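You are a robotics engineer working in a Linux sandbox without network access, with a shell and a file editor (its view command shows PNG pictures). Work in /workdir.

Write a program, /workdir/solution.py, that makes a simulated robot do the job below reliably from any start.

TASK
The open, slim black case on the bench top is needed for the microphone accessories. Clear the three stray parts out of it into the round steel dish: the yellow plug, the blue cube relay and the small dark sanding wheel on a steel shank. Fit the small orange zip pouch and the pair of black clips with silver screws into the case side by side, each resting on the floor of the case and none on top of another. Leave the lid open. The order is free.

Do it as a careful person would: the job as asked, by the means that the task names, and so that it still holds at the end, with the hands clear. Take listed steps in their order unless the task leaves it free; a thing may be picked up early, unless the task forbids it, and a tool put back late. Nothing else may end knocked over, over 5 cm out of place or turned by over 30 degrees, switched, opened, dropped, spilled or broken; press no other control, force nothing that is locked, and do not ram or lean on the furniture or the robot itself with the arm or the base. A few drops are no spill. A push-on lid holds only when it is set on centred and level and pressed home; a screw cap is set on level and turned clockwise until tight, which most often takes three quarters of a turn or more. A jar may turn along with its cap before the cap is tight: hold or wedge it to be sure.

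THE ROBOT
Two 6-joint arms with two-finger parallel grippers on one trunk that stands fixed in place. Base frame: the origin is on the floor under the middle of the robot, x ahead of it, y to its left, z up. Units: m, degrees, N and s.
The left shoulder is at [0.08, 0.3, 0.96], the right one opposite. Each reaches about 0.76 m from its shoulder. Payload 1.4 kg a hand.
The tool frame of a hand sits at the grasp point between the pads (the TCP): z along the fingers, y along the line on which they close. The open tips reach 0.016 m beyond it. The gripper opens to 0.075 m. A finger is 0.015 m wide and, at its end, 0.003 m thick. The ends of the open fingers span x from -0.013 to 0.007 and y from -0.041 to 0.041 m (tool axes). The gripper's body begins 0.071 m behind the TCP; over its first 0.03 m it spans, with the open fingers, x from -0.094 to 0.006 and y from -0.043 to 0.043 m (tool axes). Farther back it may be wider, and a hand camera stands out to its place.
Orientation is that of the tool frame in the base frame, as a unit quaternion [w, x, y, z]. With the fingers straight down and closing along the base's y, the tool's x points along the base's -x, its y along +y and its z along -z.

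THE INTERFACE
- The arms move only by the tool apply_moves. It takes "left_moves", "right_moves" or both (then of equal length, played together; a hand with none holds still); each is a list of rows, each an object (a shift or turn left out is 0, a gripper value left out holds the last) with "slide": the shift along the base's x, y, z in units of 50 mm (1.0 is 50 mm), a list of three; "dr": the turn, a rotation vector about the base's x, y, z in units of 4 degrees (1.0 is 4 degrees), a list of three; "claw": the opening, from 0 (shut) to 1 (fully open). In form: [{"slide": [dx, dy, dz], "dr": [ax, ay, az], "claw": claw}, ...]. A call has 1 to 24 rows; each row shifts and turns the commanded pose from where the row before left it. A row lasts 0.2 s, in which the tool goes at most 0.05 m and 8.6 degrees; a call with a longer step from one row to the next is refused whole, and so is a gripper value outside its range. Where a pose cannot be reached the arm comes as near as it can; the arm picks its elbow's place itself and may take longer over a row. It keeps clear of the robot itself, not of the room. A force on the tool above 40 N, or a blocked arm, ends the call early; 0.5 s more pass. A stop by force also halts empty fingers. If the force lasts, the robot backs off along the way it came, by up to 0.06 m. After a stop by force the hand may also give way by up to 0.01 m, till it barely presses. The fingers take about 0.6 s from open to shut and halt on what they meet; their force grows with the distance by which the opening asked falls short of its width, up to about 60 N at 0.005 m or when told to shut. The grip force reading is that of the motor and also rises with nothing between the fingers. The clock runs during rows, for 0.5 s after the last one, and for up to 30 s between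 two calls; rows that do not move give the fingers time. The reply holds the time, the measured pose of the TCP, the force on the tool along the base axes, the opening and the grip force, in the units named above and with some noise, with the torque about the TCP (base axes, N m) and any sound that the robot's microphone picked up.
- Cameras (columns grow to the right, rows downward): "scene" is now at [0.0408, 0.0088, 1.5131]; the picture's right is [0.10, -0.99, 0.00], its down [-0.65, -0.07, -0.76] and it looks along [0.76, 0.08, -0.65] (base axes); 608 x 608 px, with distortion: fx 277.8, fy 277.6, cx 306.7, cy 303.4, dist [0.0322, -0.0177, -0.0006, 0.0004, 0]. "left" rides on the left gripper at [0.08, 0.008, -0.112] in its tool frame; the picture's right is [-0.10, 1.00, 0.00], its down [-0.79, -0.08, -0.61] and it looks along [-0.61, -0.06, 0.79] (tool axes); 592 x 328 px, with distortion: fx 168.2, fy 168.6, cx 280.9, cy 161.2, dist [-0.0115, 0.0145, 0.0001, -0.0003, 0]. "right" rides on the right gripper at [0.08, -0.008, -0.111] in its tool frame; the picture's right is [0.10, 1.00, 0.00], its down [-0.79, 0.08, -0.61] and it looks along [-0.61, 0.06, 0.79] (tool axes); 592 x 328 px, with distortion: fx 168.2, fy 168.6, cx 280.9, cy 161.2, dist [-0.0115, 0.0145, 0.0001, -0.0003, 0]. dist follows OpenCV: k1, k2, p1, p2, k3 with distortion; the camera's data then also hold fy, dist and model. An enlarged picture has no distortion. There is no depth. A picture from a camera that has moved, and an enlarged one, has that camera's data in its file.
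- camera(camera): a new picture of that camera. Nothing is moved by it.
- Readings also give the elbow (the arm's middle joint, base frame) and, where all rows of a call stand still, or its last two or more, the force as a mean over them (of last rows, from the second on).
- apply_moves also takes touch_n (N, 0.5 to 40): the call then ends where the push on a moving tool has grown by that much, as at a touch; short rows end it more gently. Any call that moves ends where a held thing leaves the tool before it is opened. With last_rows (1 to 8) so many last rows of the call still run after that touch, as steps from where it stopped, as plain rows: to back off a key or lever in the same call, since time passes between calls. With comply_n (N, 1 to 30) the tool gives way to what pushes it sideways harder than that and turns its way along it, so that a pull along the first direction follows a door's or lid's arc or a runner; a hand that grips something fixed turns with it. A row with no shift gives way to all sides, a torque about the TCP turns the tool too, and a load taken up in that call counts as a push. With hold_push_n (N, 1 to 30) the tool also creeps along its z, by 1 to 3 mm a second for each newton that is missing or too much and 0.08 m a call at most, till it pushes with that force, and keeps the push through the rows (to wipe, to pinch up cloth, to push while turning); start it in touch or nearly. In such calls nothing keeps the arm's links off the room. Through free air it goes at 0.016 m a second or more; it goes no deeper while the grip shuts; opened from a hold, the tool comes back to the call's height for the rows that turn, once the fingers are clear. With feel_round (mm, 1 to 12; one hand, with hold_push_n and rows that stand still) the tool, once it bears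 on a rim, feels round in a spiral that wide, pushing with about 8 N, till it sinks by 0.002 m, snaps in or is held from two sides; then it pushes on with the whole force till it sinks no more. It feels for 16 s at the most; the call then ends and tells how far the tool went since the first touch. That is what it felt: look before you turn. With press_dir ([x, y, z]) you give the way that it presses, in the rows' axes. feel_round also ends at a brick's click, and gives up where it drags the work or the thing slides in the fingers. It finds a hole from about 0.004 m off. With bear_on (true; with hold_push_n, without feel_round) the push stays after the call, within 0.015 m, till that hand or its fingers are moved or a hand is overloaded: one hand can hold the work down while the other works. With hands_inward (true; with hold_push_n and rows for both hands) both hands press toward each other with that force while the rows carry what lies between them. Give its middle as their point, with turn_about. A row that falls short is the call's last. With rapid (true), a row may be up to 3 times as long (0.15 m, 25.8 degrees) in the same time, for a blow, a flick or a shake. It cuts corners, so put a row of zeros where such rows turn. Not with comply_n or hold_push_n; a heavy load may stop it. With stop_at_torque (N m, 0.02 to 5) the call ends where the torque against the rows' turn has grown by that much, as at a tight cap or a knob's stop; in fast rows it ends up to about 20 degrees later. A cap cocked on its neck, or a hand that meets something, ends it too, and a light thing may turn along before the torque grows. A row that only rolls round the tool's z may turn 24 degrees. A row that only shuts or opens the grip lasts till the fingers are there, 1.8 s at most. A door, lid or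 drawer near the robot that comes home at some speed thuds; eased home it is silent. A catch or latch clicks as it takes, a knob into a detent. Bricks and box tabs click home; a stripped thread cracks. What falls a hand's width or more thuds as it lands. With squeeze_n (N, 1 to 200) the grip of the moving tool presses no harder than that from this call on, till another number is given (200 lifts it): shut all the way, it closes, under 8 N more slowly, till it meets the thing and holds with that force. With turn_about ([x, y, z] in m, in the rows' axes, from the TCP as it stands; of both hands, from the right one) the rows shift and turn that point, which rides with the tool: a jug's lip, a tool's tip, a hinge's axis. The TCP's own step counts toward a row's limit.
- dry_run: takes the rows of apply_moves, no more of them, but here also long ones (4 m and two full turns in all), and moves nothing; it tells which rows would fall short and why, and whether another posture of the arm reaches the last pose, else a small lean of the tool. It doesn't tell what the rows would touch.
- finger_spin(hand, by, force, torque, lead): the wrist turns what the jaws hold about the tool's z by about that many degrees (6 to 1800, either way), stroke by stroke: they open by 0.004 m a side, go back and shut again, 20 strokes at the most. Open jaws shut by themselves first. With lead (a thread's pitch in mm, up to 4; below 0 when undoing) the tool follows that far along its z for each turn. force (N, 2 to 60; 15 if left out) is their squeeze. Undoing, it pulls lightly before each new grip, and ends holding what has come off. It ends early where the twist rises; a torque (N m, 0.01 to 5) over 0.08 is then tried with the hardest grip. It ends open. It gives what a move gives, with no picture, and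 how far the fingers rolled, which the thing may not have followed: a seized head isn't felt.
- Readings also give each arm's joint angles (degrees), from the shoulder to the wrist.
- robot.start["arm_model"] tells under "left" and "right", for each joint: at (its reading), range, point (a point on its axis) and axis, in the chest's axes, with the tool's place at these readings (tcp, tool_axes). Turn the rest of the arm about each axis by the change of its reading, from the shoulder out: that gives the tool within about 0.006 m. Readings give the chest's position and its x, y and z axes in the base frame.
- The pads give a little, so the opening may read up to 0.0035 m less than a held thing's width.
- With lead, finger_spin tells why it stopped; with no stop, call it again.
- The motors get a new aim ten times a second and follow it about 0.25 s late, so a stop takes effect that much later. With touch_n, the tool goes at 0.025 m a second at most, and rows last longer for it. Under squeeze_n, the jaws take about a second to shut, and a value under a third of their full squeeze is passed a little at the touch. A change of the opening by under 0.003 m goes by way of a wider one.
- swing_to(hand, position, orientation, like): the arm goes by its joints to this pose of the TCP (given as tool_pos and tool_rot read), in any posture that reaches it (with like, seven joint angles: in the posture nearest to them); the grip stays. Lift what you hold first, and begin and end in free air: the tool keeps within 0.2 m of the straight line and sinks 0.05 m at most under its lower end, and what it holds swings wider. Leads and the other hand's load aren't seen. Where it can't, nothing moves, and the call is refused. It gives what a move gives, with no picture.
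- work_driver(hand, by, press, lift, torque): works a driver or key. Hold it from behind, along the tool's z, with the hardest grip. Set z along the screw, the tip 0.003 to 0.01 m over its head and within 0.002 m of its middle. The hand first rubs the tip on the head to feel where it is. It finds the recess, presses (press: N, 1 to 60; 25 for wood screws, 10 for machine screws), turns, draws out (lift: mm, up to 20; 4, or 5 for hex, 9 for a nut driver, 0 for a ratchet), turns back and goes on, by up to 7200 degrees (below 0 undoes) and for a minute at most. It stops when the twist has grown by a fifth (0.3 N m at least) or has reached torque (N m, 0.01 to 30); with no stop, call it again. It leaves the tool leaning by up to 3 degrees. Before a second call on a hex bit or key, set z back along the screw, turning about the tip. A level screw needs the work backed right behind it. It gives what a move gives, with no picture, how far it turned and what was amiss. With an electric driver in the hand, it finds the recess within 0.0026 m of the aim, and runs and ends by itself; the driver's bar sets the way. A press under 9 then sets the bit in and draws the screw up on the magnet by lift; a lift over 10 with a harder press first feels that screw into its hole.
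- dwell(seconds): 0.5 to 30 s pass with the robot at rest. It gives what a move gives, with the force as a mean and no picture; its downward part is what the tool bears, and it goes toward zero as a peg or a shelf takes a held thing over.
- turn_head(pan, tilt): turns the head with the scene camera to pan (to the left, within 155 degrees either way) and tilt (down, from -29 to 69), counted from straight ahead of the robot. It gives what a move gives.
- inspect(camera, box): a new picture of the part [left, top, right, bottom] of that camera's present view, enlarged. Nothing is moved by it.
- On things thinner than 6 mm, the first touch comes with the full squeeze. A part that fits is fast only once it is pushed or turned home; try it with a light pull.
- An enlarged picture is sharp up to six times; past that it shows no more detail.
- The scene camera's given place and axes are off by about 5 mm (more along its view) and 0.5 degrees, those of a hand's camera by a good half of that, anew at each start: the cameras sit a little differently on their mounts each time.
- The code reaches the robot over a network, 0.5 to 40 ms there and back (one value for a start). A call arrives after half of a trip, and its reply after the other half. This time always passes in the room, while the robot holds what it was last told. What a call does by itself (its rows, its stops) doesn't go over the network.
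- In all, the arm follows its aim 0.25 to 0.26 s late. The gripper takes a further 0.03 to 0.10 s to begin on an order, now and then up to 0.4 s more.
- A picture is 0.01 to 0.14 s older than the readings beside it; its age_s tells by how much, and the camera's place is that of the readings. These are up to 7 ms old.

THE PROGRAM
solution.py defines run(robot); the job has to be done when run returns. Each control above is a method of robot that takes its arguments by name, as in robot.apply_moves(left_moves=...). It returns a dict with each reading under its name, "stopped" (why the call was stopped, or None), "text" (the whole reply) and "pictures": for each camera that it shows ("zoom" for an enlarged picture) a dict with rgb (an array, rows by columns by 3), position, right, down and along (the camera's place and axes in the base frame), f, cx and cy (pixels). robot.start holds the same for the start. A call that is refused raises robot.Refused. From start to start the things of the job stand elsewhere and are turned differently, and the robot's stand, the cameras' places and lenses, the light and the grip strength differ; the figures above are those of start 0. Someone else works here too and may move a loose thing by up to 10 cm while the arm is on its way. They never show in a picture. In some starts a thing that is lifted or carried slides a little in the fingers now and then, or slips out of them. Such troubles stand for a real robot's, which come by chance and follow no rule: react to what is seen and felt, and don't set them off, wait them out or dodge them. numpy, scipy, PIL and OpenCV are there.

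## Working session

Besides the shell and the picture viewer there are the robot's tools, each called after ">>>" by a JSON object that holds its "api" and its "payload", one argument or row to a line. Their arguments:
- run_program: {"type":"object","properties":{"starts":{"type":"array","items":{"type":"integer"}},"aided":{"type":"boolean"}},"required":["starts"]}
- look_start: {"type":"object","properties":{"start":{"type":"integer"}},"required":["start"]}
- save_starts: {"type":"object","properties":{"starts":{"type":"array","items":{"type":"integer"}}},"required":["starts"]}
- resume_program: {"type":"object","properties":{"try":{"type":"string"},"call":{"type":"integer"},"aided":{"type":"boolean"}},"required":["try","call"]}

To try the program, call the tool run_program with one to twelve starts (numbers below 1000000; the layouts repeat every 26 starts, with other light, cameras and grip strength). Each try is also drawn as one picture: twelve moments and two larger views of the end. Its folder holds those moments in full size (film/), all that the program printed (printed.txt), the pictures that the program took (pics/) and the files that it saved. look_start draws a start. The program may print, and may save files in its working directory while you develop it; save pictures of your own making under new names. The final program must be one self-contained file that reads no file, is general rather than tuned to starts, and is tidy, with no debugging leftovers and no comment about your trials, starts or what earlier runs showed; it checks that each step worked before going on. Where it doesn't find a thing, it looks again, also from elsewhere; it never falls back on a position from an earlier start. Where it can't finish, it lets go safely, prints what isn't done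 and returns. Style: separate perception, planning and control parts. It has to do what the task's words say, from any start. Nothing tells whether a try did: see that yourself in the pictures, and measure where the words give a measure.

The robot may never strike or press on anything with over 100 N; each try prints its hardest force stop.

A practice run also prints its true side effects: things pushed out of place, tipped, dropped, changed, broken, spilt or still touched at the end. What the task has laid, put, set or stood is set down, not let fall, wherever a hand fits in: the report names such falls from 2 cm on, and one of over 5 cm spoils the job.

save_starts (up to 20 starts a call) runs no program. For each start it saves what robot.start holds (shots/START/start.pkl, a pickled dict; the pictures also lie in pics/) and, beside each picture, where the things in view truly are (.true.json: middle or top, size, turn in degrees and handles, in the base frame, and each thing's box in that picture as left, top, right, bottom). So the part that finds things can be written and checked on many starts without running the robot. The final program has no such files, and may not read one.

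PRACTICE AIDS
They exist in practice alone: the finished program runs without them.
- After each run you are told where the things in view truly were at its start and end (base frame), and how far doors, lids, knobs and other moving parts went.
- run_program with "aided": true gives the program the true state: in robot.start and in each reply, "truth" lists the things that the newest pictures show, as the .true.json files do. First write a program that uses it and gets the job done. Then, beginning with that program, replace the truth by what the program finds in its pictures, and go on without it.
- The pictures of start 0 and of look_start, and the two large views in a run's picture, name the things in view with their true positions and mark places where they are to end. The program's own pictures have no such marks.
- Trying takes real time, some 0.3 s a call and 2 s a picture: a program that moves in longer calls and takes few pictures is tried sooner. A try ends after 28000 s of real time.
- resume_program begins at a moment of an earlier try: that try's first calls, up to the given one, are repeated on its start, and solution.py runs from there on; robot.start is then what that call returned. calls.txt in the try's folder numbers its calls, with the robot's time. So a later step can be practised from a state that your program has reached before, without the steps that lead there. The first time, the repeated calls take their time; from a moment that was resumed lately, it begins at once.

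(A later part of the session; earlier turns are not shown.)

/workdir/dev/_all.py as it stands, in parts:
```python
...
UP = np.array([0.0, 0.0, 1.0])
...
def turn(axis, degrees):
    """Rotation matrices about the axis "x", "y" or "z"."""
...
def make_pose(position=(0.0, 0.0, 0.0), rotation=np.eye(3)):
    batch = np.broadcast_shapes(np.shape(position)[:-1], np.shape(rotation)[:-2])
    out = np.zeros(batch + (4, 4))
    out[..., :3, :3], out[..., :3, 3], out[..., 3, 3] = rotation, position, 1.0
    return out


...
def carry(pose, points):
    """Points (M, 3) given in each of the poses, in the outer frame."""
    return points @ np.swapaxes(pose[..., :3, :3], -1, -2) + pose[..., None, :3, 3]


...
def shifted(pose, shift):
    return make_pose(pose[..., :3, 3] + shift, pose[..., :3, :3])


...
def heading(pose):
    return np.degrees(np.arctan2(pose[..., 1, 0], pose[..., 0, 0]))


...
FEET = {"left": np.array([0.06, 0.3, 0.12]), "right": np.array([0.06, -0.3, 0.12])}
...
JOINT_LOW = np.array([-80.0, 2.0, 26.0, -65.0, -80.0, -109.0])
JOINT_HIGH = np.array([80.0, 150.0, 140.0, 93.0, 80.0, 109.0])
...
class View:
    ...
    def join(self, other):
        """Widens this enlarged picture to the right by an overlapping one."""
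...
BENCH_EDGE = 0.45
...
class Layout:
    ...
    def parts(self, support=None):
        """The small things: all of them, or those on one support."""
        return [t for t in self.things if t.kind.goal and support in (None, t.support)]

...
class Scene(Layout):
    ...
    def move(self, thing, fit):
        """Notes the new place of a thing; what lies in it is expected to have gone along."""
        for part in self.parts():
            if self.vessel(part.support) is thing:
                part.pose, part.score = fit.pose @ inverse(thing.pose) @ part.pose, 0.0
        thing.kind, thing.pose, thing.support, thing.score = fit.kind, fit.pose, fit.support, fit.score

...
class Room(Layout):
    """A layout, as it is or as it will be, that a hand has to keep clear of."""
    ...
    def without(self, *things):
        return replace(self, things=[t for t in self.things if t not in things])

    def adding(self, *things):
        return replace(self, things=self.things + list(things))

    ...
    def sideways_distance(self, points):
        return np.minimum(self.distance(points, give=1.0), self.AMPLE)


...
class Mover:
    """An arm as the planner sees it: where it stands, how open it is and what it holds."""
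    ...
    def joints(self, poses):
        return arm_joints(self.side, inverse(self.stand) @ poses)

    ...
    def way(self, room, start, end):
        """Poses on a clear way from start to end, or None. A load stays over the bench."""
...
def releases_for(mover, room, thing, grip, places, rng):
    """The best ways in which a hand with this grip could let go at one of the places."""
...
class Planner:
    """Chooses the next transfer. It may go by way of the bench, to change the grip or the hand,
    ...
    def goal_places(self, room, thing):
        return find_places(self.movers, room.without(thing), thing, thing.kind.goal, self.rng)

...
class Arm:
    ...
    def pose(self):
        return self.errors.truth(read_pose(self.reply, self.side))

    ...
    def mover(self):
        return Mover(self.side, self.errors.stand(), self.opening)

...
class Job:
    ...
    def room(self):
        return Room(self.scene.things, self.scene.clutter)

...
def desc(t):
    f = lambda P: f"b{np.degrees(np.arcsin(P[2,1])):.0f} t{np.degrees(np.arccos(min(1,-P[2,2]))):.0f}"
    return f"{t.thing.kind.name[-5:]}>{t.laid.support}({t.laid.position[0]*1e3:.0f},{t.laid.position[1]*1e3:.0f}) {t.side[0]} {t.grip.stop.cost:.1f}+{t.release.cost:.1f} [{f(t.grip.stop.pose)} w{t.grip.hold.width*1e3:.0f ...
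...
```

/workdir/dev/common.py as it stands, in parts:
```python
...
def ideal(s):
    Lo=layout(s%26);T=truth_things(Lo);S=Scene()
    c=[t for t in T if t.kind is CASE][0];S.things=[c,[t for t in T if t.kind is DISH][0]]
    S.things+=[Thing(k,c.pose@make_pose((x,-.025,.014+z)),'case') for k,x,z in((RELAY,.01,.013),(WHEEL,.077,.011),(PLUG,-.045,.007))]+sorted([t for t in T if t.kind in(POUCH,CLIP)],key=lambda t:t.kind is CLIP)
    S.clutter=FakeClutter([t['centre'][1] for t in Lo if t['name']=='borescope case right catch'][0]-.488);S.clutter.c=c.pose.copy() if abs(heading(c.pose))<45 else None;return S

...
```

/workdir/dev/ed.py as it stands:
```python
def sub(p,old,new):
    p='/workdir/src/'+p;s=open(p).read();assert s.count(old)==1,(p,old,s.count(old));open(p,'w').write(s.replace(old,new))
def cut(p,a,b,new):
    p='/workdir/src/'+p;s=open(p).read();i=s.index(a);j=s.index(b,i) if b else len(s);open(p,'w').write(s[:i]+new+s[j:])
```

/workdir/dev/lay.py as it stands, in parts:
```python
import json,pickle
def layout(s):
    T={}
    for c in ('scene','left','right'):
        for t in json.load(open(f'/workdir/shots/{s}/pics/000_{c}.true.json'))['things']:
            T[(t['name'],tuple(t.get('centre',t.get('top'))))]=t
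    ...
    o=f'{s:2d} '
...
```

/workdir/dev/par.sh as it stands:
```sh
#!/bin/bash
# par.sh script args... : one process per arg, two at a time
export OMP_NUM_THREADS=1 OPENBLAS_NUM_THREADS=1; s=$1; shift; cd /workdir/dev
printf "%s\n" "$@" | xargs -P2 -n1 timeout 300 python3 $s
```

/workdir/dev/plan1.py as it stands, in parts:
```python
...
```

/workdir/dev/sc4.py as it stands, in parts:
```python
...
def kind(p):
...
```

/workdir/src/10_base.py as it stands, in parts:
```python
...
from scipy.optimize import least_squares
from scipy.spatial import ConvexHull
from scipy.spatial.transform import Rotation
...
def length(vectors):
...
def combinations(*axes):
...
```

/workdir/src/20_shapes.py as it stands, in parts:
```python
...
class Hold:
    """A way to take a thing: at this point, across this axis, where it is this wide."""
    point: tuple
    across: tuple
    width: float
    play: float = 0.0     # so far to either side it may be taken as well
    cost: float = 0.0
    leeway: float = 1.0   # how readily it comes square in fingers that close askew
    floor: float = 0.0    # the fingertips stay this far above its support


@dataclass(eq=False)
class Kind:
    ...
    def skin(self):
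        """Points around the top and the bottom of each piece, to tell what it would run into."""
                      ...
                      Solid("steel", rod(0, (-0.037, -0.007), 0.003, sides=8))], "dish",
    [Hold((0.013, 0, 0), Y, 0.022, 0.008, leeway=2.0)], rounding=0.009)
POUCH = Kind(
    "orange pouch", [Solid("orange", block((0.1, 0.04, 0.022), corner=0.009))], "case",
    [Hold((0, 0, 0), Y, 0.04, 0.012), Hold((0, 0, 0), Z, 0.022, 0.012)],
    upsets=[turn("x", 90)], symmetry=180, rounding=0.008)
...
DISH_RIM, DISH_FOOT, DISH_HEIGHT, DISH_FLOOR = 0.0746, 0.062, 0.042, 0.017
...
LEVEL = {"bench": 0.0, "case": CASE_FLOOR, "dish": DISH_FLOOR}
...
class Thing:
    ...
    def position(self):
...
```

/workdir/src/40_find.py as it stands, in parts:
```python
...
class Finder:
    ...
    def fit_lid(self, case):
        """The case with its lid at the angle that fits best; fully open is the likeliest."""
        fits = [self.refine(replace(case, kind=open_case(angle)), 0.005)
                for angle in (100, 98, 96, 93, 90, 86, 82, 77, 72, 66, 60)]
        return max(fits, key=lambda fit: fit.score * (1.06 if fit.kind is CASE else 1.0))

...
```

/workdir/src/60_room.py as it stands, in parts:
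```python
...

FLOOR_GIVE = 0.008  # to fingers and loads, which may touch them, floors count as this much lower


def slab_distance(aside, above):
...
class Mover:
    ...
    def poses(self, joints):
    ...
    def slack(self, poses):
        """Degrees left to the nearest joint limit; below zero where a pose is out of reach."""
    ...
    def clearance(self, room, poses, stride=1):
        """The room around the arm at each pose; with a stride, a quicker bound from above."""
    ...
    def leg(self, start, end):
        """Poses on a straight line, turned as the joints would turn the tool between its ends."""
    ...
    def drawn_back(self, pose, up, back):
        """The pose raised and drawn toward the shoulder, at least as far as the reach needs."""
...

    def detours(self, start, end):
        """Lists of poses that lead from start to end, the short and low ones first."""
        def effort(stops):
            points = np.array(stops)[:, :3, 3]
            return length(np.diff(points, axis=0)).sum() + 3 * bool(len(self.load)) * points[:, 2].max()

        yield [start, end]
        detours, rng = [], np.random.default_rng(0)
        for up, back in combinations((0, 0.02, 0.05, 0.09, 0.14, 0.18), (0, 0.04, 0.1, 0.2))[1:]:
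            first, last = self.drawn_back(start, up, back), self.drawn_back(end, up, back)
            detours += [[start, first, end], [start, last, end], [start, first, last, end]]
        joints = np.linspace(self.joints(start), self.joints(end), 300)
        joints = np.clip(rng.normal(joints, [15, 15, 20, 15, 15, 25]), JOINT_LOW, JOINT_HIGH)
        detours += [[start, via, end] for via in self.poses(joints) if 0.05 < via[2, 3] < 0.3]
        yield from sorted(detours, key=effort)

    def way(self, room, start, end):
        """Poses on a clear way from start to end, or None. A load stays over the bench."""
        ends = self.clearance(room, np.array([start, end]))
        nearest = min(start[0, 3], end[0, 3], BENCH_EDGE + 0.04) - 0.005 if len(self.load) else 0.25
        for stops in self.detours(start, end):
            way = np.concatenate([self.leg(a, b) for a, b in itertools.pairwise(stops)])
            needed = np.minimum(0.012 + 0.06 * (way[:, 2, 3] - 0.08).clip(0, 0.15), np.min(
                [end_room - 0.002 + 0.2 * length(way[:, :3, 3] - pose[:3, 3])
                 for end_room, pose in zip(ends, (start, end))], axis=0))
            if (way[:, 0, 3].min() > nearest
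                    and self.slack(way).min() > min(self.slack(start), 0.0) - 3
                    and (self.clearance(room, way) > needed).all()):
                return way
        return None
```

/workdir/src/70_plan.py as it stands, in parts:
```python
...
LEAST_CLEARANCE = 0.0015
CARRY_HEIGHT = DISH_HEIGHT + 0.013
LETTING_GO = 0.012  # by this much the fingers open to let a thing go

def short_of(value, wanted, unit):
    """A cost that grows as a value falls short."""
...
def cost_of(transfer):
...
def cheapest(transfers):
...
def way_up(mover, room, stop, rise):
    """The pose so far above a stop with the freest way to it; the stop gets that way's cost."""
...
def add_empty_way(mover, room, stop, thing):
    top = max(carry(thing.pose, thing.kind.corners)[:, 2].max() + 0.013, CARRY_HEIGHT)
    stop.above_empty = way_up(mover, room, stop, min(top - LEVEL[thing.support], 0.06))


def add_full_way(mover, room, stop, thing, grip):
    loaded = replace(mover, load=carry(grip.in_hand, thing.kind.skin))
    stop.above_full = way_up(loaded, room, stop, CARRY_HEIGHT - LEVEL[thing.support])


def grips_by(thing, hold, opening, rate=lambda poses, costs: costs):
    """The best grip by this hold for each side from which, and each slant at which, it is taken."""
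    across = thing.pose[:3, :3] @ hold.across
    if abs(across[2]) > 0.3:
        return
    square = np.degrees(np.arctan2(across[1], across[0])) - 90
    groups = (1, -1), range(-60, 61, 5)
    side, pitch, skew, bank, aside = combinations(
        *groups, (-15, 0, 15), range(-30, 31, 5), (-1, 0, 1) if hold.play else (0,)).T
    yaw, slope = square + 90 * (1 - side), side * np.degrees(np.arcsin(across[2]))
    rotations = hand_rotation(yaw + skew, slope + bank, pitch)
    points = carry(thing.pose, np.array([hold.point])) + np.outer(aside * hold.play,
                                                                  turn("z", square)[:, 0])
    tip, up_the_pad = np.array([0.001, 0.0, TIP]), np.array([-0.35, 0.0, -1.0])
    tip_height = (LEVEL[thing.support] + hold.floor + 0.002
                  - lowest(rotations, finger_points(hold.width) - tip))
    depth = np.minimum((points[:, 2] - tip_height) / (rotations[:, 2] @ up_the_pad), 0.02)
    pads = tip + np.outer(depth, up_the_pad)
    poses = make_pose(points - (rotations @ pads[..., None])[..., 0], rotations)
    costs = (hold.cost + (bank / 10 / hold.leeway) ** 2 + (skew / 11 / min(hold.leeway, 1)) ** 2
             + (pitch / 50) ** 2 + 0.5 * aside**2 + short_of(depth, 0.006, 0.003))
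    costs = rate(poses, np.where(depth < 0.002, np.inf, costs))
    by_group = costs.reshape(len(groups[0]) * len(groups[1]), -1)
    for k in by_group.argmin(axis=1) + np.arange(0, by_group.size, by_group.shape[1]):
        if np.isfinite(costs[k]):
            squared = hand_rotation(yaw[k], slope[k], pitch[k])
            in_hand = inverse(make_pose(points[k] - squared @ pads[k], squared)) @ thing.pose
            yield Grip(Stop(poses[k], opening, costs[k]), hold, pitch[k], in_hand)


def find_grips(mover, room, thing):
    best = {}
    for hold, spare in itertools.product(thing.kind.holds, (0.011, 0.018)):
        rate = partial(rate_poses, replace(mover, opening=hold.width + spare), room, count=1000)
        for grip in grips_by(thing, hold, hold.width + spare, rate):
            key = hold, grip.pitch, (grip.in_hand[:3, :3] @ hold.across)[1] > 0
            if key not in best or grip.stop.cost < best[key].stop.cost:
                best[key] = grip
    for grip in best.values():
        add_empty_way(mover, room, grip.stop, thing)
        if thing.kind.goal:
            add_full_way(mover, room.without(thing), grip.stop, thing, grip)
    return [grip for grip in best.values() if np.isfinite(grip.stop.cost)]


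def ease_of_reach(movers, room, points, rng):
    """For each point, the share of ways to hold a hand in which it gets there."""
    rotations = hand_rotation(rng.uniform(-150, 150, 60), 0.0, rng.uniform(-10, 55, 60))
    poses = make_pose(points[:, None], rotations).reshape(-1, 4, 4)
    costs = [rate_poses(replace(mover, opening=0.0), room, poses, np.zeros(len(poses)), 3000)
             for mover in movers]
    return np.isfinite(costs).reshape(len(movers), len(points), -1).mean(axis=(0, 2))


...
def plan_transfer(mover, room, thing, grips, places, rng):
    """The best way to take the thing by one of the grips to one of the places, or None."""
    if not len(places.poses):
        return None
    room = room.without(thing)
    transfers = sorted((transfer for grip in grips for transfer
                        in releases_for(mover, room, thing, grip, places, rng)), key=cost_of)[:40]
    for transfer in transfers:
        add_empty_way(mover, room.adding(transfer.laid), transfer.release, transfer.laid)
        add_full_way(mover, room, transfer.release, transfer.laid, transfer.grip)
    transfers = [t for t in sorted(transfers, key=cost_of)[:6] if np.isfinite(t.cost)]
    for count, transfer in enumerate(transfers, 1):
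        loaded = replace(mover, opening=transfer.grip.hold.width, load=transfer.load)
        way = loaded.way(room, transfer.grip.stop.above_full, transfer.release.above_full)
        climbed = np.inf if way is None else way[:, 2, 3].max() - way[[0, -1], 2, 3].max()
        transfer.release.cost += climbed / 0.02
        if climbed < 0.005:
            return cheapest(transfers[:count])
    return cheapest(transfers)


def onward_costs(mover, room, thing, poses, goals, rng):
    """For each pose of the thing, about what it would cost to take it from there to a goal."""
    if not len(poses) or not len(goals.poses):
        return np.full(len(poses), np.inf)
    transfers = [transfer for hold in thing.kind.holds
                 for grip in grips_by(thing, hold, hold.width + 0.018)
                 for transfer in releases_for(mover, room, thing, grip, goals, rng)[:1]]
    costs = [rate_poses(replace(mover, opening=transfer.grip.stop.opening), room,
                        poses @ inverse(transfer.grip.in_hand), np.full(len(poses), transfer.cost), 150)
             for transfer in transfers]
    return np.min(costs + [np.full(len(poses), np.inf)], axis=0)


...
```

```bash
cd /workdir/dev && cat > e.py <<'E'
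from ed import *
sub('40_find.py','(1.06 if fit.kind','(1.1 if fit.kind')
sub('70_plan.py','''    loaded = replace(mover, load=carry(grip.in_hand, thing.kind.skin))
''','''    untouched = room.sideways_distance(carry(thing.pose, thing.kind.skin)) > 0.005
    loaded = replace(mover, load=carry(grip.in_hand, thing.kind.skin[untouched]))
''')
sub('70_plan.py','''        *groups, (-15, 0, 15), range(-30, 31, 5), (-1, 0, 1) if hold.play else (0,)).T''','''        *groups, range(-30, 31, 10), range(-30, 31, 5), (-1, 0, 1) if hold.play else (0,)).T''')
sub('70_plan.py','''(skew / 11 / min(hold.leeway, 1)) ** 2''','''(skew / 10 / hold.leeway) ** 2''')
sub('70_plan.py','''itertools.product(thing.kind.holds, (0.011, 0.018)):''','''itertools.product(thing.kind.holds, (0.011, 0.018, 0.027)):''')
E
python3 e.py; cat > w1.py <<'E'
from common import *
for s in map(int,sys.argv[1:]):
    S=ideal(s);R=Room(S.things,S.clutter);w=S.things[3];R=R.without(*R.parts()).adding(w);o=[]
    for dx,dz in ((0,0),(-.005,0),(-.01,0),(-.02,0),(0,-.01),(-.01,-.01)):
        t0=time.time();G=[g for k in FEET for g in find_grips(Mover(k,make_pose((dx,0,dz))),R,w)]
        if not G: o.append('none');continue
        g=min(G,key=lambda g:g.stop.cost);P=g.stop.pose
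        o.append(f'{g.stop.cost:.1f} b{np.degrees(np.arcsin(P[2,1])):.0f} s{np.degrees(np.arcsin(P[:3,1]@w.pose[:3,0])):.0f} p{g.pitch:.0f} o{g.stop.opening*1e3:.0f}')
    print(s,w.position[:2],' | '.join(o),round(time.time()-t0,1))
E
./par.sh w1.py 0 1 2 6 9 7 21 3 11
```

```text
0 [0.64 0.12] 5.6 b-25 s-0 p0 o33 | 5.7 b-25 s-0 p0 o33 | 6.4 b-25 s-0 p0 o33 | none | 5.7 b-25 s-0 p0 o33 | 7.1 b-25 s-0 p0 o33 0.1
1 [0.64 0.17] 4.2 b-20 s-0 p0 o33 | 5.4 b-25 s-0 p0 o33 | 5.4 b-25 s-0 p0 o33 | 5.9 b-25 s-0 p0 o33 | 5.4 b-25 s-0 p0 o33 | 5.4 b-25 s-0 p0 o33 0.1
2 [0.64 0.12] 5.6 b-25 s-0 p0 o33 | 5.7 b-25 s-0 p0 o33 | 6.4 b-25 s-0 p0 o33 | none | 5.7 b-25 s-0 p0 o33 | 7.1 b-25 s-0 p0 o33 0.1
6 [0.64 0.17] 4.2 b-20 s-0 p0 o33 | 5.4 b-25 s-0 p0 o33 | 5.4 b-25 s-0 p0 o33 | 5.9 b-25 s-0 p0 o33 | 5.4 b-25 s-0 p0 o33 | 5.4 b-25 s-0 p0 o33 0.1
9 [0.64 0.12] 5.6 b-25 s-0 p0 o33 | 5.7 b-25 s-0 p0 o33 | 6.4 b-25 s-0 p0 o33 | none | 5.7 b-25 s-0 p0 o33 | 7.1 b-25 s-0 p0 o33 0.1
7 [0.64 0.07] none | none | none | none | none | none 0.1
21 [0.64 0.07] none | none | none | none | none | none 0.1
11 [0.64 0.12] 5.6 b-25 s-0 p0 o33 | 5.7 b-25 s-0 p0 o33 | 6.4 b-25 s-0 p0 o33 | none | 5.7 b-25 s-0 p0 o33 | 7.1 b-25 s-0 p0 o33 0.1
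3 [0.62 0.17] 3.0 b-20 s0 p0 o33 | 3.1 b-20 s0 p0 o33 | 3.7 b-20 s0 p0 o33 | 5.4 b-25 s0 p0 o33 | 3.1 b-20 s0 p0 o33 | 4.1 b-20 s0 p0 o33 0.2
```

```bash
cd /workdir/dev && cat > e.py <<'E'
from ed import *
sub('70_plan.py','range(-30, 31, 10), range','(-15, 0, 15), range')
sub('70_plan.py','''(skew / 10 / hold.leeway) ** 2''','''(skew / 11 / min(hold.leeway, 1)) ** 2''')
sub('70_plan.py','(0.011, 0.018, 0.027)','(0.011, 0.018)')
sub('20_shapes.py','''    floor: float = 0.0    # the fingertips stay this far above its support
''','''    floor: float = 0.0    # the fingertips stay this far above its support
    bite: float = 0.02    # and go at most this far beyond the point
''')
sub('20_shapes.py','''    [Hold((0.013, 0, 0), Y, 0.022, 0.008, leeway=2.0)], rounding=0.009)''','''    [Hold((0.013, 0, 0), Y, 0.022, 0.008, leeway=2.0),
     Hold((0.015, 0, 0), X, 0.044, cost=1.0, leeway=0.6, bite=-0.0035)], rounding=0.009)''')
sub('70_plan.py','''(rotations[:, 2] @ up_the_pad), 0.02)''','''(rotations[:, 2] @ up_the_pad), hold.bite)
    too_shallow = short_of(depth, min(hold.bite, 0.006), 0.003)''')
sub('70_plan.py','''short_of(depth, 0.006, 0.003))
    costs = rate(poses, np.where(depth < 0.002, np.inf, costs))''','''too_shallow)
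    costs = rate(poses, np.where(too_shallow > 1.8, np.inf, costs))''')
cut('70_plan.py','def find_grips','def ease_of_reach','''def find_grips(mover, room, thing):
    best, room = {}, room.without(thing) if thing.kind.goal else room
    for hold, spare in itertools.product(thing.kind.holds, (0.011, 0.018)):
        rate = partial(rate_poses, replace(mover, opening=hold.width + spare), room, count=1000)
        for grip in grips_by(thing, hold, hold.width + spare, rate):
            key = hold, grip.pitch, (grip.in_hand[:3, :3] @ hold.across)[1] > 0
            if key not in best or grip.stop.cost < best[key].stop.cost:
                best[key] = grip
    for grip in best.values():
        add_empty_way(mover, room, grip.stop, thing)
        if thing.kind.goal:
            add_full_way(mover, room.without(thing), grip.stop, thing, grip)
    return [grip for grip in best.values() if np.isfinite(grip.stop.cost)]


'''.replace("best, room = {}, room.without(thing) if thing.kind.goal else room","best = {}"))
E
python3 e.py; ./par.sh w1.py 0 1 7 3
```

```text
0 [0.64 0.12] 4.1 b-5 s-85 p-35 o55 | 4.2 b0 s-90 p-40 o55 | 4.1 b0 s-90 p-40 o55 | 4.0 b-5 s-85 p-40 o55 | 4.2 b0 s-90 p-40 o55 | 4.2 b0 s-90 p-40 o55 0.1
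1 [0.64 0.17] 3.9 b0 s-90 p-35 o55 | 3.9 b0 s-90 p-35 o55 | 3.8 b-5 s-85 p-35 o55 | 4.2 b0 s-90 p-40 o55 | 3.9 b0 s-90 p-35 o55 | 4.0 b-5 s-85 p-35 o55 0.1
7 [0.64 0.07] 4.1 b-5 s-85 p-40 o55 | 4.4 b0 s-90 p-45 o55 | 4.3 b0 s-90 p-45 o55 | 4.2 b-5 s-85 p-45 o55 | 4.3 b-5 s-85 p-40 o55 | 4.3 b0 s-90 p-45 o55 0.1
3 [0.62 0.17] 3.0 b-20 s0 p0 o33 | 3.1 b-20 s0 p0 o33 | 3.7 b-20 s0 p0 o33 | 3.9 b0 s-90 p-35 o55 | 3.1 b-20 s0 p0 o33 | 3.9 b0 s-90 p-35 o55 0.1
```

```bash
cd /workdir/dev && cat > e.py <<'E'
from ed import *
sub('70_plan.py','DISH_HEIGHT + 0.013\n','DISH_HEIGHT + 0.013 + SAG\n')
sub('70_plan.py','''.max() + 0.013, CARRY_HEIGHT)
    stop.above_empty = way_up(mover, room, stop, min(top - LEVEL[thing.support], 0.06))''','''.max(), DISH_HEIGHT) + 0.016
    stop.above_empty = way_up(mover, room, stop, min(top - LEVEL[thing.support], 0.06))''')
sub('70_plan.py','''+ (pitch / 50) ** 2 + 0.5''','''+ (pitch / 50) ** 2 + (pitch / 55) ** 8 + 0.5''')
sub('60_room.py','''floors count as this much lower
''','''floors count as this much lower
SAG = 0.008         # a moving arm may hang this far under its way
''')
sub('60_room.py','''self.clearance(room, np.array([start, end]))''','''self.clearance(room, shifted(np.array([start, end]), -SAG * UP))''')
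sub('60_room.py','''(self.clearance(room, way) > needed)''','''(self.clearance(room, shifted(way, -SAG * UP)) > needed)''')
E
python3 e.py; time ./par.sh plan1.py $(seq 0 25) 2>&1 | sort -n | cut -c1-900
```

```text
0 16s UNDONE []  | relay>b l5 | relay>d r1 | wheel>b l10 | wheel>d r3 |  plug>b l7 |  plug>d r2 | pouch>c l4 |  clip>c l2 |  clip>c l2
1 9s UNDONE []  | relay>d l4 |  plug>d l5 | wheel>dish(602,-143) l 5.0+3.5 [b0 t50 w44|b6 t56] | pouch>c l3 |  clip>c l2 |  clip>c l2
2 9s UNDONE []  | relay>d l6 |  plug>d l7 | wheel>b l9 | wheel>d r5 | pouch>c l3 |  clip>c l3 |  clip>c l3
3 5s UNDONE []  | relay>d l1 | wheel>d l5 |  plug>d l4 | pouch>c l3 |  clip>c l1 |  clip>c l1
4 8s UNDONE []  | relay>d l3 |  plug>d l6 | wheel>dish(629,-90) l 5.0+4.1 [b0 t50 w44|b1 t55] | pouch>c l4 |  clip>c l2 |  clip>c l2
5 90s UNDONE []  | pouch>b l5 |  clip>b l7 |  clip>b l9 | case>bench(534,83) l 3.4+3.7 [b-15 t29 w26|b-15 t29] |  plug>dish(603,-186) r 6.4+1.3 [b-10 t36 w26|b-8 t34] | relay>dish(577,-145) r 7.9+1.3 [b-15 t42 w28|b-2 t36] | pouch>case(551,44) l 0.4+10.4 [b0 t30 w40|b5 t31] | wheel>bench(547,265) l 0.4+9.9 [b5 t16 w22|b4 t17] | wheel>dish(557,-193) l 1.9+8.9 [b0 t50 w22|b-8 t53] |  clip>c l6 |  clip>bench(508,266) l 0.8+12.8 [b0 t40 w26|b1 t40] |  clip>c l4 | case>bench(664,83) l 3.4+3.4 [b15 t38 w26|b15 t38]
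6 5s UNDONE []  | relay>d l2 | wheel>d l6 |  plug>d l5 | pouch>c l4 |  clip>c l2 |  clip>c l1
7 10s UNDONE []  | relay>d l3 | wheel>d l7 |  plug>b l7 |  plug>d r3 | pouch>c l5 |  clip>c l2 |  clip>c l2
8 13s UNDONE []  | relay>d l5 |  plug>dish(564,-157) l 2.5+5.2 [b0 t45 w44|b-3 t54] | wheel>b l10 | wheel>d r4 | pouch>c l4 |  clip>c l4 |  clip>c l2
9 18s UNDONE []  | relay>b l5 | relay>d r1 | wheel>b l8 | wheel>d r2 |  plug>b l7 |  plug>d r2 | pouch>c l4 |  clip>c l2 |  clip>c l1
10 115s UNDONE []  | pouch>bench(551,2) l 9.3+5.7 [b-5 t60 w40|b-1 t59] |  clip>b l6 |  clip>b l8 | case>bench(546,206) l 2.2+2.2 [b-10 t22 w26|b-10 t22] | wheel>bench(515,-179) l 0.3+10.8 [b5 t11 w22|b38 t38] | wheel>d r1 | relay>dish(588,-119) l 2.4+11.7 [b5 t40 w28|b-11 t51] |  plug>bench(498,-152) l 2.3+12.8 [b0 t40 w26|b-3 t39] |  plug>d r3 | pouch>case(569,151) l 0.8+9.3 [b0 t40 w40|b4 t40] |  clip>case(529,239) l 0.6+13.0 [b0 t35 w26|b1 t31] |  clip>bench(506,395) l 0.5+13.5 [b0 t30 w26|b0 t31] | pouch>bench(524,-4) l 1.3+27.1 [b0 t40 w40|b-1 t41] | pouch>case(569,151) l 0.6+9.9 [b0 t35 w40|b1 t34] |  clip>bench(508,396) l 0.4+20.7 [b0 t30 w26|b3 t31] |  clip>bench(512,398) l 0.8+26.1 [b0 t40 w26|b-0 t40] |  clip>bench(519,392) l 0.6+31.3 [b0 t35 w26|b-2 t31] |  clip>case(562,286) l 1.7+13.1 [b0 t30 w26|b-9 t28]
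11 15s UNDONE []  | relay>d l6 | wheel>b l9 | wheel>d r1 |  plug>b l7 |  plug>d r2 | pouch>c l4 |  clip>c l2 |  clip>c l2
12 12s UNDONE []  | relay>d l4 | wheel>dish(628,-90) l 4.5+4.3 [b0 t45 w44|b5 t54] |  plug>b l7 |  plug>d r2 | pouch>c l3 |  clip>c l2 |  clip>c l2
13 23s UNDONE []  | pouch>b l7 |  clip>b l6 | case>bench(607,241) l 1.0+0.7 [b-5 t21 w9|b-5 t21] | relay>d l3 | wheel>d l5 |  plug>d l7 | pouch>c l1 |  clip>c l2 |  clip>c l1 | case>bench(691,241) l 0.7+0.8 [b-5 t11 w9|b-5 t11]
14 14s UNDONE []  | relay>d l6 | wheel>b l9 | wheel>d r3 |  plug>b l8 |  plug>d r4 | pouch>c l3 |  clip>c l2 |  clip>c l1
15 120s UNDONE ['black clip', 'black clip', 'orange pouch']  | pouch>bench(512,397) l 2.7+7.7 [b-10 t27 w40|b-8 t30] |  clip>b l7 |  clip>b l8 | case>bench(551,172) r 5.2+5.2 [b-10 t56 w26|b-10 t56] |  plug>dish(636,-71) r 7.4+0.9 [b-10 t46 w26|b-1 t44] | wheel>b l9 | wheel>d r3 | relay>bench(491,-118) l 4.2+6.7 [b10 t31 w28|b14 t36] | relay>d r2 | pouch>bench(521,397) l 6.5+19.3 [b-5 t35 w40|b2 t36] | pouch>bench(517,421) l 1.6+19.0 [b0 t50 w40|b-0 t55] | pouch>bench(520,420) l 1.5+23.8 [b0 t40 w40|b-1 t39] | pouch>bench(519,399) l 1.1+29.8 [b0 t45 w40|b-0 t46] | pouch>bench(521,393) l 1.1+35.6 [b0 t45 w40|b2 t44] | pouch>bench(518,379) l 1.6+43.6 [b0 t50 w40|b-2 t49] | pouch>bench(518,405) l 1.8+48.1 [b0 t45 w40|b-1 t44] | pouch>bench(516,390) l 1.7+53.1 [b0 t50 w40|b-1 t51] | pouch>bench(519,384) l 1.7+60.0 [b0 t45 w40|b0 t47]
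16 5s UNDONE []  | relay>d l3 | wheel>d l7 |  plug>d l5 | pouch>c l4 |  clip>c l3 |  clip>c l2
17 9s UNDONE []  | relay>d l3 |  plug>d l6 | wheel>dish(639,-88) l 5.0+3.9 [b0 t50 w44|b7 t55] | pouch>c l3 |  clip>c l2 |  clip>c l3
18 15s UNDONE []  | relay>d l4 |  plug>b l8 |  plug>d r2 | wheel>bench(546,-4) l 4.1+7.0 [b-5 t40 w44|b3 t37] | wheel>d r4 | pouch>c l4 |  clip>c l2 |  clip>c l4
19 11s UNDONE []  | relay>d l2 | wheel>d l6 |  plug>dish(598,-54) l 2.5+4.7 [b0 t45 w44|b15 t46] | pouch>c l3 |  clip>c l1 |  clip>c l1
20 105s UNDONE []  | pouch>b l7 |  clip>b l7 |  clip>b l7 | case>bench(547,197) l 2.3+2.3 [b15 t25 w26|b15 t25] | relay>dish(587,-122) l 2.4+8.4 [b5 t40 w28|b3 t54] | wheel>b l7 | wheel>d r4 |  plug>bench(491,-76) l 1.7+13.1 [b5 t25 w26|b6 t30] |  plug>d r2 | pouch>bench(518,389) l 0.4+12.6 [b0 t30 w40|b2 t32] | pouch>bench(516,393) l 1.8+17.0 [b0 t30 w40|b2 t30] |  clip>case(581,119) l 2.5+8.4 [b0 t50 w26|b4 t45] |  clip>case(532,160) l 1.1+12.3 [b0 t45 w26|b-5 t38] | pouch>bench(544,-21) l 1.1+31.3 [b0 t45 w40|b7 t46] | pouch>case(553,258) l 1.3+10.1 [b0 t35 w40|b3 t33] | case>bench(646,197) l 2.3+2.3 [b10 t36 w26|b10 t36]
21 12s UNDONE []  | relay>d l6 | wheel>b l9 | wheel>d r1 |  plug>b l6 |  plug>d r1 | pouch>c l4 |  clip>c l1 |  clip>c l1
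22 4s UNDONE []  | relay>d l2 | wheel>d l6 |  plug>d l3 | pouch>c l4 |  clip>c l3 |  clip>c l3
23 13s UNDONE []  | relay>d l5 | wheel>b l8 | wheel>d r2 |  plug>b l6 |  plug>d r2 | pouch>c l4 |  clip>c l2 |  clip>c l1
24 29s UNDONE []  | pouch>bench(546,-22) l 6.2+9.2 [b5 t35 w40|b6 t34] |  clip>b l5 | case>bench(605,148) l 3.4+3.4 [b5 t21 w9|b5 t21] |  plug>d r6 | relay>b l6 | relay>d r1 | wheel>b l9 | wheel>d r3 | pouch>c l3 |  clip>c l3 |  clip>case(573,170) l 0.6+8.7 [b0 t35 w26|b9 t32] | case>bench(690,148) l 3.3+3.3 [b0 t45 w9|b0 t45]
25 30s UNDONE []  | pouch>b l6 |  clip>b l4 |  clip>b l5 | case>bench(604,156) l 3.4+3.4 [b5 t21 w9|b5 t21] | relay>d l4 |  plug>dish(563,-158) l 2.9+4.2 [b0 t45 w26|b-1 t54] | wheel>d l6 | pouch>case(660,144) l 0.8+7.4 [b0 t40 w40|b1 t42] |  clip>c l2 |  clip>c l3 | case>bench(691,156) l 3.4+3.4 [b5 t21 w9|b5 t21]
real	6m7.247s
user	11m48.649s
sys	0m10.089s
```

```bash
cd /workdir/dev && cat > w2.py <<'E'
from common import *
rng=np.random.default_rng(0);S=ideal(15);c=S.things[0];print(c.position,heading(c.pose),S.clutter.dy)
S.move(c,replace(c,pose=make_pose((.551,.172,0),c.pose[:3,:3])))
p=Thing(POUCH,make_pose((.515,.397,.011),turn('z',10)))
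R=Room(S.things[:2]+[p],S.clutter);M=[Mover(k,make_pose()) for k in FEET];Pn=Planner(M,R,rng)
pl=Pn.goal_places(R,p);m=M[0];G=find_grips(m,R,p);print(len(G),[(g.pitch,round(g.stop.cost,1)) for g in G])
room=R.without(p)
T=sorted((t for g in G for t in releases_for(m,room,p,g,pl,rng)),key=cost_of)[:40]
for t in T:
    c0=t.cost;add_empty_way(m,room.adding(t.laid),t.release,t.laid);c1=t.cost;add_full_way(m,room,t.release,t.laid,t.grip)
    l=replace(m,opening=.04,load=t.load);w=l.way(room,t.grip.stop.above_full,t.release.above_full) if np.isfinite(t.cost) else None
    print(desc(t),round(c0,1),round(c1,1),m.joints(t.release.pose).round(),None if w is None else w[:,2,3].max().round(3))
E
python3 w2.py | head -30
```

```text
[0.64 0.17 0.  ] 79.0 0.0
6 [(np.float64(-60.0), np.float64(4.8)), (np.float64(-55.0), np.float64(3.5)), (np.float64(-50.0), np.float64(2.9)), (np.float64(-45.0), np.float64(3.8)), (np.float64(-40.0), np.float64(4.7)), (np.float64(-35.0), np.float64(5.7))]
pouch>case(573,219) l 2.9+1.9 [b0 t50 w40|b-5 t45] 4.8 4.9 [-19.  36.  40.  79. -44. -87.] None
pouch>case(566,232) l 2.9+inf [b0 t50 w40|b-8 t45] 4.9 inf [ -18.   33.   33.   90.  -45. -103.] None
pouch>case(570,219) l 3.8+3.3 [b0 t45 w40|b-5 t42] 4.9 5.0 [-19.  34.  35.  85. -42. -90.] None
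pouch>case(567,238) l 2.9+inf [b0 t50 w40|b-8 t47] 5.0 inf [ -18.   33.   35.   88.  -47. -102.] None
pouch>case(570,219) l 3.8+1.7 [b0 t45 w40|b-8 t41] 5.4 5.5 [-18.  39.  45.  76. -40. -90.] None
pouch>case(570,219) l 3.8+2.1 [b0 t45 w40|b-11 t43] 5.4 5.8 [-19.  42.  50.  71. -42. -90.] None
pouch>case(574,225) l 4.7+0.9 [b0 t40 w40|b-9 t41] 5.5 5.6 [-17.  36.  39.  82. -40. -95.] None
pouch>case(566,232) l 4.7+inf [b0 t40 w40|b-8 t43] 5.8 inf [ -18.   33.   34.   89.  -43. -101.] None
pouch>case(562,224) l 4.7+inf [b0 t40 w40|b-7 t39] 5.8 inf [-17.  36.  37.  86. -39. -98.] None
pouch>case(570,219) l 5.7+0.9 [b0 t35 w40|b-5 t35] 6.5 6.6 [-17.  35.  36.  84. -34. -89.] None
pouch>case(574,225) l 5.7+1.1 [b0 t35 w40|b-10 t35] 6.6 6.7 [-17.  39.  42.  78. -34. -94.] None
pouch>case(574,225) l 5.7+1.1 [b0 t35 w40|b-9 t38] 6.6 6.8 [-18.  37.  39.  81. -38. -95.] None
pouch>case(568,192) l 3.5+4.3 [b0 t55 w40|b-2 t50] 6.7 7.8 [ 0. 34. 39. 79. 50. 79.] None
pouch>case(555,192) l 3.5+inf [b0 t55 w40|b-6 t49] 8.0 inf [-0. 31. 31. 89. 49. 81.] None
pouch>case(559,182) l 3.5+10.3 [b0 t55 w40|b7 t51] 8.3 11.2 [-1. 39. 48. 74. 50. 89.] None
```

```bash
cd /workdir/dev && cat > e.py <<'E'
from ed import *
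sub('10_base.py','from scipy.spatial import ConvexHull','from scipy.sparse.csgraph import dijkstra\nfrom scipy.spatial import ConvexHull')
cut('60_room.py','    def detours(self',None,'''    def stepping_stones(self, start, end):
        """Poses above both ends of a way and scattered between them."""
        rng = np.random.default_rng(0)
        raised = np.array([[self.drawn_back(pose, up, back) for pose in (start, end)] for up, back
                           in combinations((0.01, 0.025, 0.05, 0.09, 0.14, 0.18), (0, 0.04, 0.1))])
        first, last = np.moveaxis(self.joints(rng.choice(raised, 1200)), 1, 0)
        part = rng.uniform(-0.2, 1.2, (len(first), 1)).clip(0, 1)
        joints = rng.normal(first + part * (last - first), [8, 10, 15, 15, 15, 20])
        scattered = self.poses(joints.clip(JOINT_LOW, JOINT_HIGH))
        return np.concatenate([*raised, scattered[np.abs(scattered[:, 2, 3] - 0.17) < 0.12]])

    def way(self, room, start, end):
        """Poses on a clear way from start to end, or None. A load stays low and over the bench."""
        def clear(poses):
            needed = np.minimum(0.011 + 0.06 * (poses[:, 2, 3] - 0.08).clip(0, 0.15), np.min(
                [end_room - 0.002 + 0.2 * length(poses[:, :3, 3] - pose[:3, 3])
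                 for end_room, pose in zip(ends, (start, end))], axis=0))
            return ((poses[:, 0, 3] > nearest) & (self.slack(poses) > least_slack)
                    & (self.clearance(room, shifted(poses, -SAG * UP)) > needed))

        ends = self.clearance(room, shifted(np.array([start, end]), -SAG * UP))
        nearest = min(start[0, 3], end[0, 3], BENCH_EDGE + 0.04 if len(self.load) else 0.25) - 0.005
        least_slack = min(self.slack(start), 0.0) - 3
        if clear(self.leg(start, end)).all():
            return self.leg(start, end)
        stones = self.stepping_stones(start, end)
        stones = np.concatenate([[start, end], stones[clear(stones)][:300]])
        places = np.hstack([stones[:, :3, 3], 0.001 * self.joints(stones)])
        spans, heights = length(places[:, None] - places), bool(len(self.load)) * places[:, 2]
        route = find_route(spans * (1 + 3 * spans + 5 * (heights[:, None] + heights)),
                           cache(lambda a, b: clear(self.leg(stones[a], stones[b])).all()))
        return route and np.concatenate([self.leg(*stones[[a, b]]) for a, b in itertools.pairwise(route)])


def find_route(efforts, is_free):
    """The numbers of the stops on an easy route from stop 0 to stop 1, or None."""
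    for _ in range(120):
        following, route = dijkstra(efforts, indices=1, return_predecessors=True)[1], [0]
        if following[0] < 0:
            return None
        while route[-1] != 1:
            route.append(following[route[-1]])
        blocked = [leg for leg in itertools.pairwise(route) if not is_free(*leg)]
        for a, b in blocked:
            efforts[a, b] = efforts[b, a] = np.inf
            efforts[[a, b]] *= 1.05
        if not blocked:
            short = [0]
            while short[-1] != 1:
                short.append(next(stop for stop in route[::-1] if is_free(short[-1], stop)))
            return short
    return None


''')
sub('70_plan.py','climbed / 0.02','climbed / 0.04')
E
python3 e.py; time python3 w2.py | head -30
```

```text
[0.64 0.17 0.  ] 79.0 0.0
6 [(np.float64(-60.0), np.float64(4.8)), (np.float64(-55.0), np.float64(3.5)), (np.float64(-50.0), np.float64(2.9)), (np.float64(-45.0), np.float64(3.8)), (np.float64(-40.0), np.float64(4.7)), (np.float64(-35.0), np.float64(5.7))]
pouch>case(573,219) l 2.9+1.9 [b0 t50 w40|b-5 t45] 4.8 4.9 [-19.  36.  40.  79. -44. -87.] None
pouch>case(566,232) l 2.9+inf [b0 t50 w40|b-8 t45] 4.9 inf [ -18.   33.   33.   90.  -45. -103.] None
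pouch>case(570,219) l 3.8+3.3 [b0 t45 w40|b-5 t42] 4.9 5.0 [-19.  34.  35.  85. -42. -90.] None
pouch>case(567,238) l 2.9+inf [b0 t50 w40|b-8 t47] 5.0 inf [ -18.   33.   35.   88.  -47. -102.] None
pouch>case(570,219) l 3.8+1.7 [b0 t45 w40|b-8 t41] 5.4 5.5 [-18.  39.  45.  76. -40. -90.] None
pouch>case(570,219) l 3.8+2.1 [b0 t45 w40|b-11 t43] 5.4 5.8 [-19.  42.  50.  71. -42. -90.] None
pouch>case(574,225) l 4.7+0.9 [b0 t40 w40|b-9 t41] 5.5 5.6 [-17.  36.  39.  82. -40. -95.] None
pouch>case(566,232) l 4.7+inf [b0 t40 w40|b-8 t43] 5.8 inf [ -18.   33.   34.   89.  -43. -101.] None
pouch>case(562,224) l 4.7+inf [b0 t40 w40|b-7 t39] 5.8 inf [-17.  36.  37.  86. -39. -98.] None
pouch>case(570,219) l 5.7+0.9 [b0 t35 w40|b-5 t35] 6.5 6.6 [-17.  35.  36.  84. -34. -89.] None
pouch>case(574,225) l 5.7+1.1 [b0 t35 w40|b-10 t35] 6.6 6.7 [-17.  39.  42.  78. -34. -94.] None
pouch>case(574,225) l 5.7+1.1 [b0 t35 w40|b-9 t38] 6.6 6.8 [-18.  37.  39.  81. -38. -95.] None
pouch>case(568,192) l 3.5+4.3 [b0 t55 w40|b-2 t50] 6.7 7.8 [ 0. 34. 39. 79. 50. 79.] 0.228
pouch>case(555,192) l 3.5+inf [b0 t55 w40|b-6 t49] 8.0 inf [-0. 31. 31. 89. 49. 81.] None
pouch>case(559,182) l 3.5+10.3 [b0 t55 w40|b7 t51] 8.3 11.2 [-1. 39. 48. 74. 50. 89.] None
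real	0m4.380s
user	0m4.662s
sys	0m0.114s
```

```bash
cd /workdir/dev && cat > e.py <<'E'
from ed import *
sub('60_room.py','''        joints = rng.normal(first + part * (last - first), [8, 10, 15, 15, 15, 20])
''','''        spread = rng.uniform(0.2, 2.2, part.shape) * [8, 10, 15, 15, 15, 20]
        joints = rng.normal(first + part * (last - first), spread)
''')
sub('60_room.py','raised, 1200','raised, 2000')
sub('60_room.py','[:300]])','[:400]])')
cut('70_plan.py','    transfers = [t for t in sorted(transfers, key=cost_of)[:6]','def onward_costs','''    transfers, tried = [t for t in transfers if np.isfinite(t.cost)], []
    while len(tried) < 5 and cost_of(cheapest(transfers)) < cost_of(cheapest(tried)) - 0.5:
        transfer = cheapest(transfers)
        loaded = replace(mover, opening=transfer.grip.hold.width, load=transfer.load)
        way = loaded.way(room, transfer.grip.stop.above_full, transfer.release.above_full)
        climbed = np.inf if way is None else way[:, 2, 3].max() - way[[0, -1], 2, 3].max()
        transfer.release.cost += climbed / 0.04
        tried.append(transfer)
        transfers = [other for other in transfers if 15 < length(
            mover.joints(other.release.pose) - mover.joints(transfer.release.pose))]
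    return cheapest(tried)


''')
E
python3 e.py; time python3 w2.py | cut -c1-200 | tail -n +3; time ./par.sh plan1.py 5 10 15 20 2>&1 | sort -n | cut -c1-1200
```

```text
pouch>case(573,219) l 2.9+1.9 [b0 t50 w40|b-5 t45] 4.8 4.9 [-19.  36.  40.  79. -44. -87.] None
pouch>case(566,232) l 2.9+inf [b0 t50 w40|b-8 t45] 4.9 inf [ -18.   33.   33.   90.  -45. -103.] None
pouch>case(570,219) l 3.8+3.3 [b0 t45 w40|b-5 t42] 4.9 5.0 [-19.  34.  35.  85. -42. -90.] None
pouch>case(567,238) l 2.9+inf [b0 t50 w40|b-8 t47] 5.0 inf [ -18.   33.   35.   88.  -47. -102.] None
pouch>case(570,219) l 3.8+1.7 [b0 t45 w40|b-8 t41] 5.4 5.5 [-18.  39.  45.  76. -40. -90.] None
pouch>case(570,219) l 3.8+2.1 [b0 t45 w40|b-11 t43] 5.4 5.8 [-19.  42.  50.  71. -42. -90.] None
pouch>case(574,225) l 4.7+0.9 [b0 t40 w40|b-9 t41] 5.5 5.6 [-17.  36.  39.  82. -40. -95.] None
pouch>case(566,232) l 4.7+inf [b0 t40 w40|b-8 t43] 5.8 inf [ -18.   33.   34.   89.  -43. -101.] None
pouch>case(562,224) l 4.7+inf [b0 t40 w40|b-7 t39] 5.8 inf [-17.  36.  37.  86. -39. -98.] None
pouch>case(570,219) l 5.7+0.9 [b0 t35 w40|b-5 t35] 6.5 6.6 [-17.  35.  36.  84. -34. -89.] None
pouch>case(574,225) l 5.7+1.1 [b0 t35 w40|b-10 t35] 6.6 6.7 [-17.  39.  42.  78. -34. -94.] None
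pouch>case(574,225) l 5.7+1.1 [b0 t35 w40|b-9 t38] 6.6 6.8 [-18.  37.  39.  81. -38. -95.] None
pouch>case(568,192) l 3.5+4.3 [b0 t55 w40|b-2 t50] 6.7 7.8 [ 0. 34. 39. 79. 50. 79.] None
pouch>case(555,192) l 3.5+inf [b0 t55 w40|b-6 t49] 8.0 inf [-0. 31. 31. 89. 49. 81.] None
pouch>case(559,182) l 3.5+10.3 [b0 t55 w40|b7 t51] 8.3 11.2 [-1. 39. 48. 74. 50. 89.] None
5 66s UNDONE []  | pouch>b l5 |  clip>b l7 |  clip>b l9 | case>bench(534,83) l 3.4+3.7 [b-15 t29 w26|b-15 t29] |  plug>dish(603,-186) r 6.4+1.3 [b-10 t36 w26|b-8 t34] | relay>dish(577,-145) r 7.9+1.0 [b-15 t42 w28|b-2 t36] | wheel>dish(552,-194) l 2.4+8.8 [b5 t40 w22|b-6 t53] | pouch>c l2 |  clip>c l6 |  clip>c l6 | case>bench(664,83) l 3.4+3.4 [b15 t38 w26|b15 t38]
10 97s UNDONE ['black clip', 'black clip', 'orange pouch']  | pouch>bench(551,2) l 9.3+5.4 [b-5 t60 w40|b1 t60] |  clip>b l7 |  clip>b l8 | case>bench(546,206) l 2.2+2.2 [b-10 t22 w26|b-10 t22] | relay>d l7 |  plug>bench(514,-155) l 2.3+8.6 [b0 t35 w26|b7 t43] |  plug>d r2 | wheel>bench(498,-150) l 1.6+10.1 [b-10 t27 w22|b24 t41] | wheel>d r4 | pouch>bench(578,21) r 0.6+10.8 [b0 t35 w40|b7 t38] | pouch>bench(551,3) l 1.0+16.8 [b0 t35 w40|b-1 t34] | pouch>bench(571,9) r 0.4+22.8 [b0 t30 w40|b3 t33] | pouch>bench(548,-5) r 0.6+29.4 [b0 t35 w40|b1 t35] | pouch>bench(551,11) r 0.4+35.0 [b0 t30 w40|b-0 t30] | pouch>bench(573,17) r 0.6+41.2 [b0 t35 w40|b8 t36] | pouch>bench(546,5) l 1.5+47.4 [b0 t35 w40|b-3 t35] | pouch>bench(576,19) r 0.6+53.0 [b0 t35 w40|b5 t36] | pouch>bench(543,7) l 1.3+58.7 [b0 t40 w40|b1 t39]
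15 107s UNDONE ['black clip', 'black clip', 'orange pouch']  | pouch>bench(518,381) l 1.6+11.4 [b-10 t14 w40|b19 t27] |  clip>b r7 |  clip>b l7 | case>bench(551,172) r 5.2+5.2 [b-10 t56 w26|b-10 t56] | wheel>b l8 | wheel>d r2 |  plug>dish(659,-87) r 7.8+1.5 [b-10 t46 w26|b4 t44] | relay>bench(491,-118) l 2.6+9.8 [b-10 t11 w28|b-19 t20] | relay>d r3 | pouch>bench(518,392) l 1.9+13.3 [b0 t50 w40|b-10 t52] | pouch>bench(518,392) l 3.8+18.3 [b0 t50 w40|b-3 t45] | pouch>bench(518,390) l 2.3+25.4 [b0 t45 w40|b5 t48] | pouch>bench(519,407) l 1.6+30.1 [b0 t50 w40|b1 t50] | pouch>bench(516,420) l 1.3+37.4 [b0 t40 w40|b4 t43] | pouch>bench(519,411) l 1.6+41.4 [b0 t45 w40|b-1 t45] | pouch>bench(516,421) l 1.2+47.7 [b0 t45 w40|b-5 t47] | pouch>bench(516,405) l 1.3+54.1 [b0 t40 w40|b-2 t39] | pouch>bench(518,390) l 1.1+59.5 [b0 t45 w40|b3 t47]
20 105s UNDONE []  | pouch>b l7 |  clip>b l7 |  clip>b l7 | case>bench(547,197) l 2.3+2.3 [b15 t25 w26|b15 t25] | relay>dish(560,-119) l 2.4+5.7 [b5 t40 w28|b7 t45] |  plug>b l10 |  plug>d r3 | wheel>bench(578,18) l 1.9+9.8 [b-10 t27 w22|b-4 t35] | wheel>d r4 | pouch>bench(518,397) l 0.6+11.5 [b0 t35 w40|b3 t35] | pouch>c l3 |  clip>c l6 |  clip>bench(517,-16) r 0.3+10.7 [b0 t25 w26|b1 t22] |  clip>bench(511,-15) r 0.3+16.6 [b0 t25 w26|b3 t27] |  clip>bench(520,-23) r 0.2+22.3 [b0 t20 w26|b0 t21] |  clip>bench(520,-15) r 0.3+28.4 [b0 t25 w26|b-0 t25] |  clip>bench(514,-33) r 0.3+35.9 [b0 t25 w26|b1 t27] |  clip>c l7
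real	0m5.785s
user	0m7.103s
sys	0m0.129s

real	3m22.326s
user	6m2.922s
sys	0m4.152s
```

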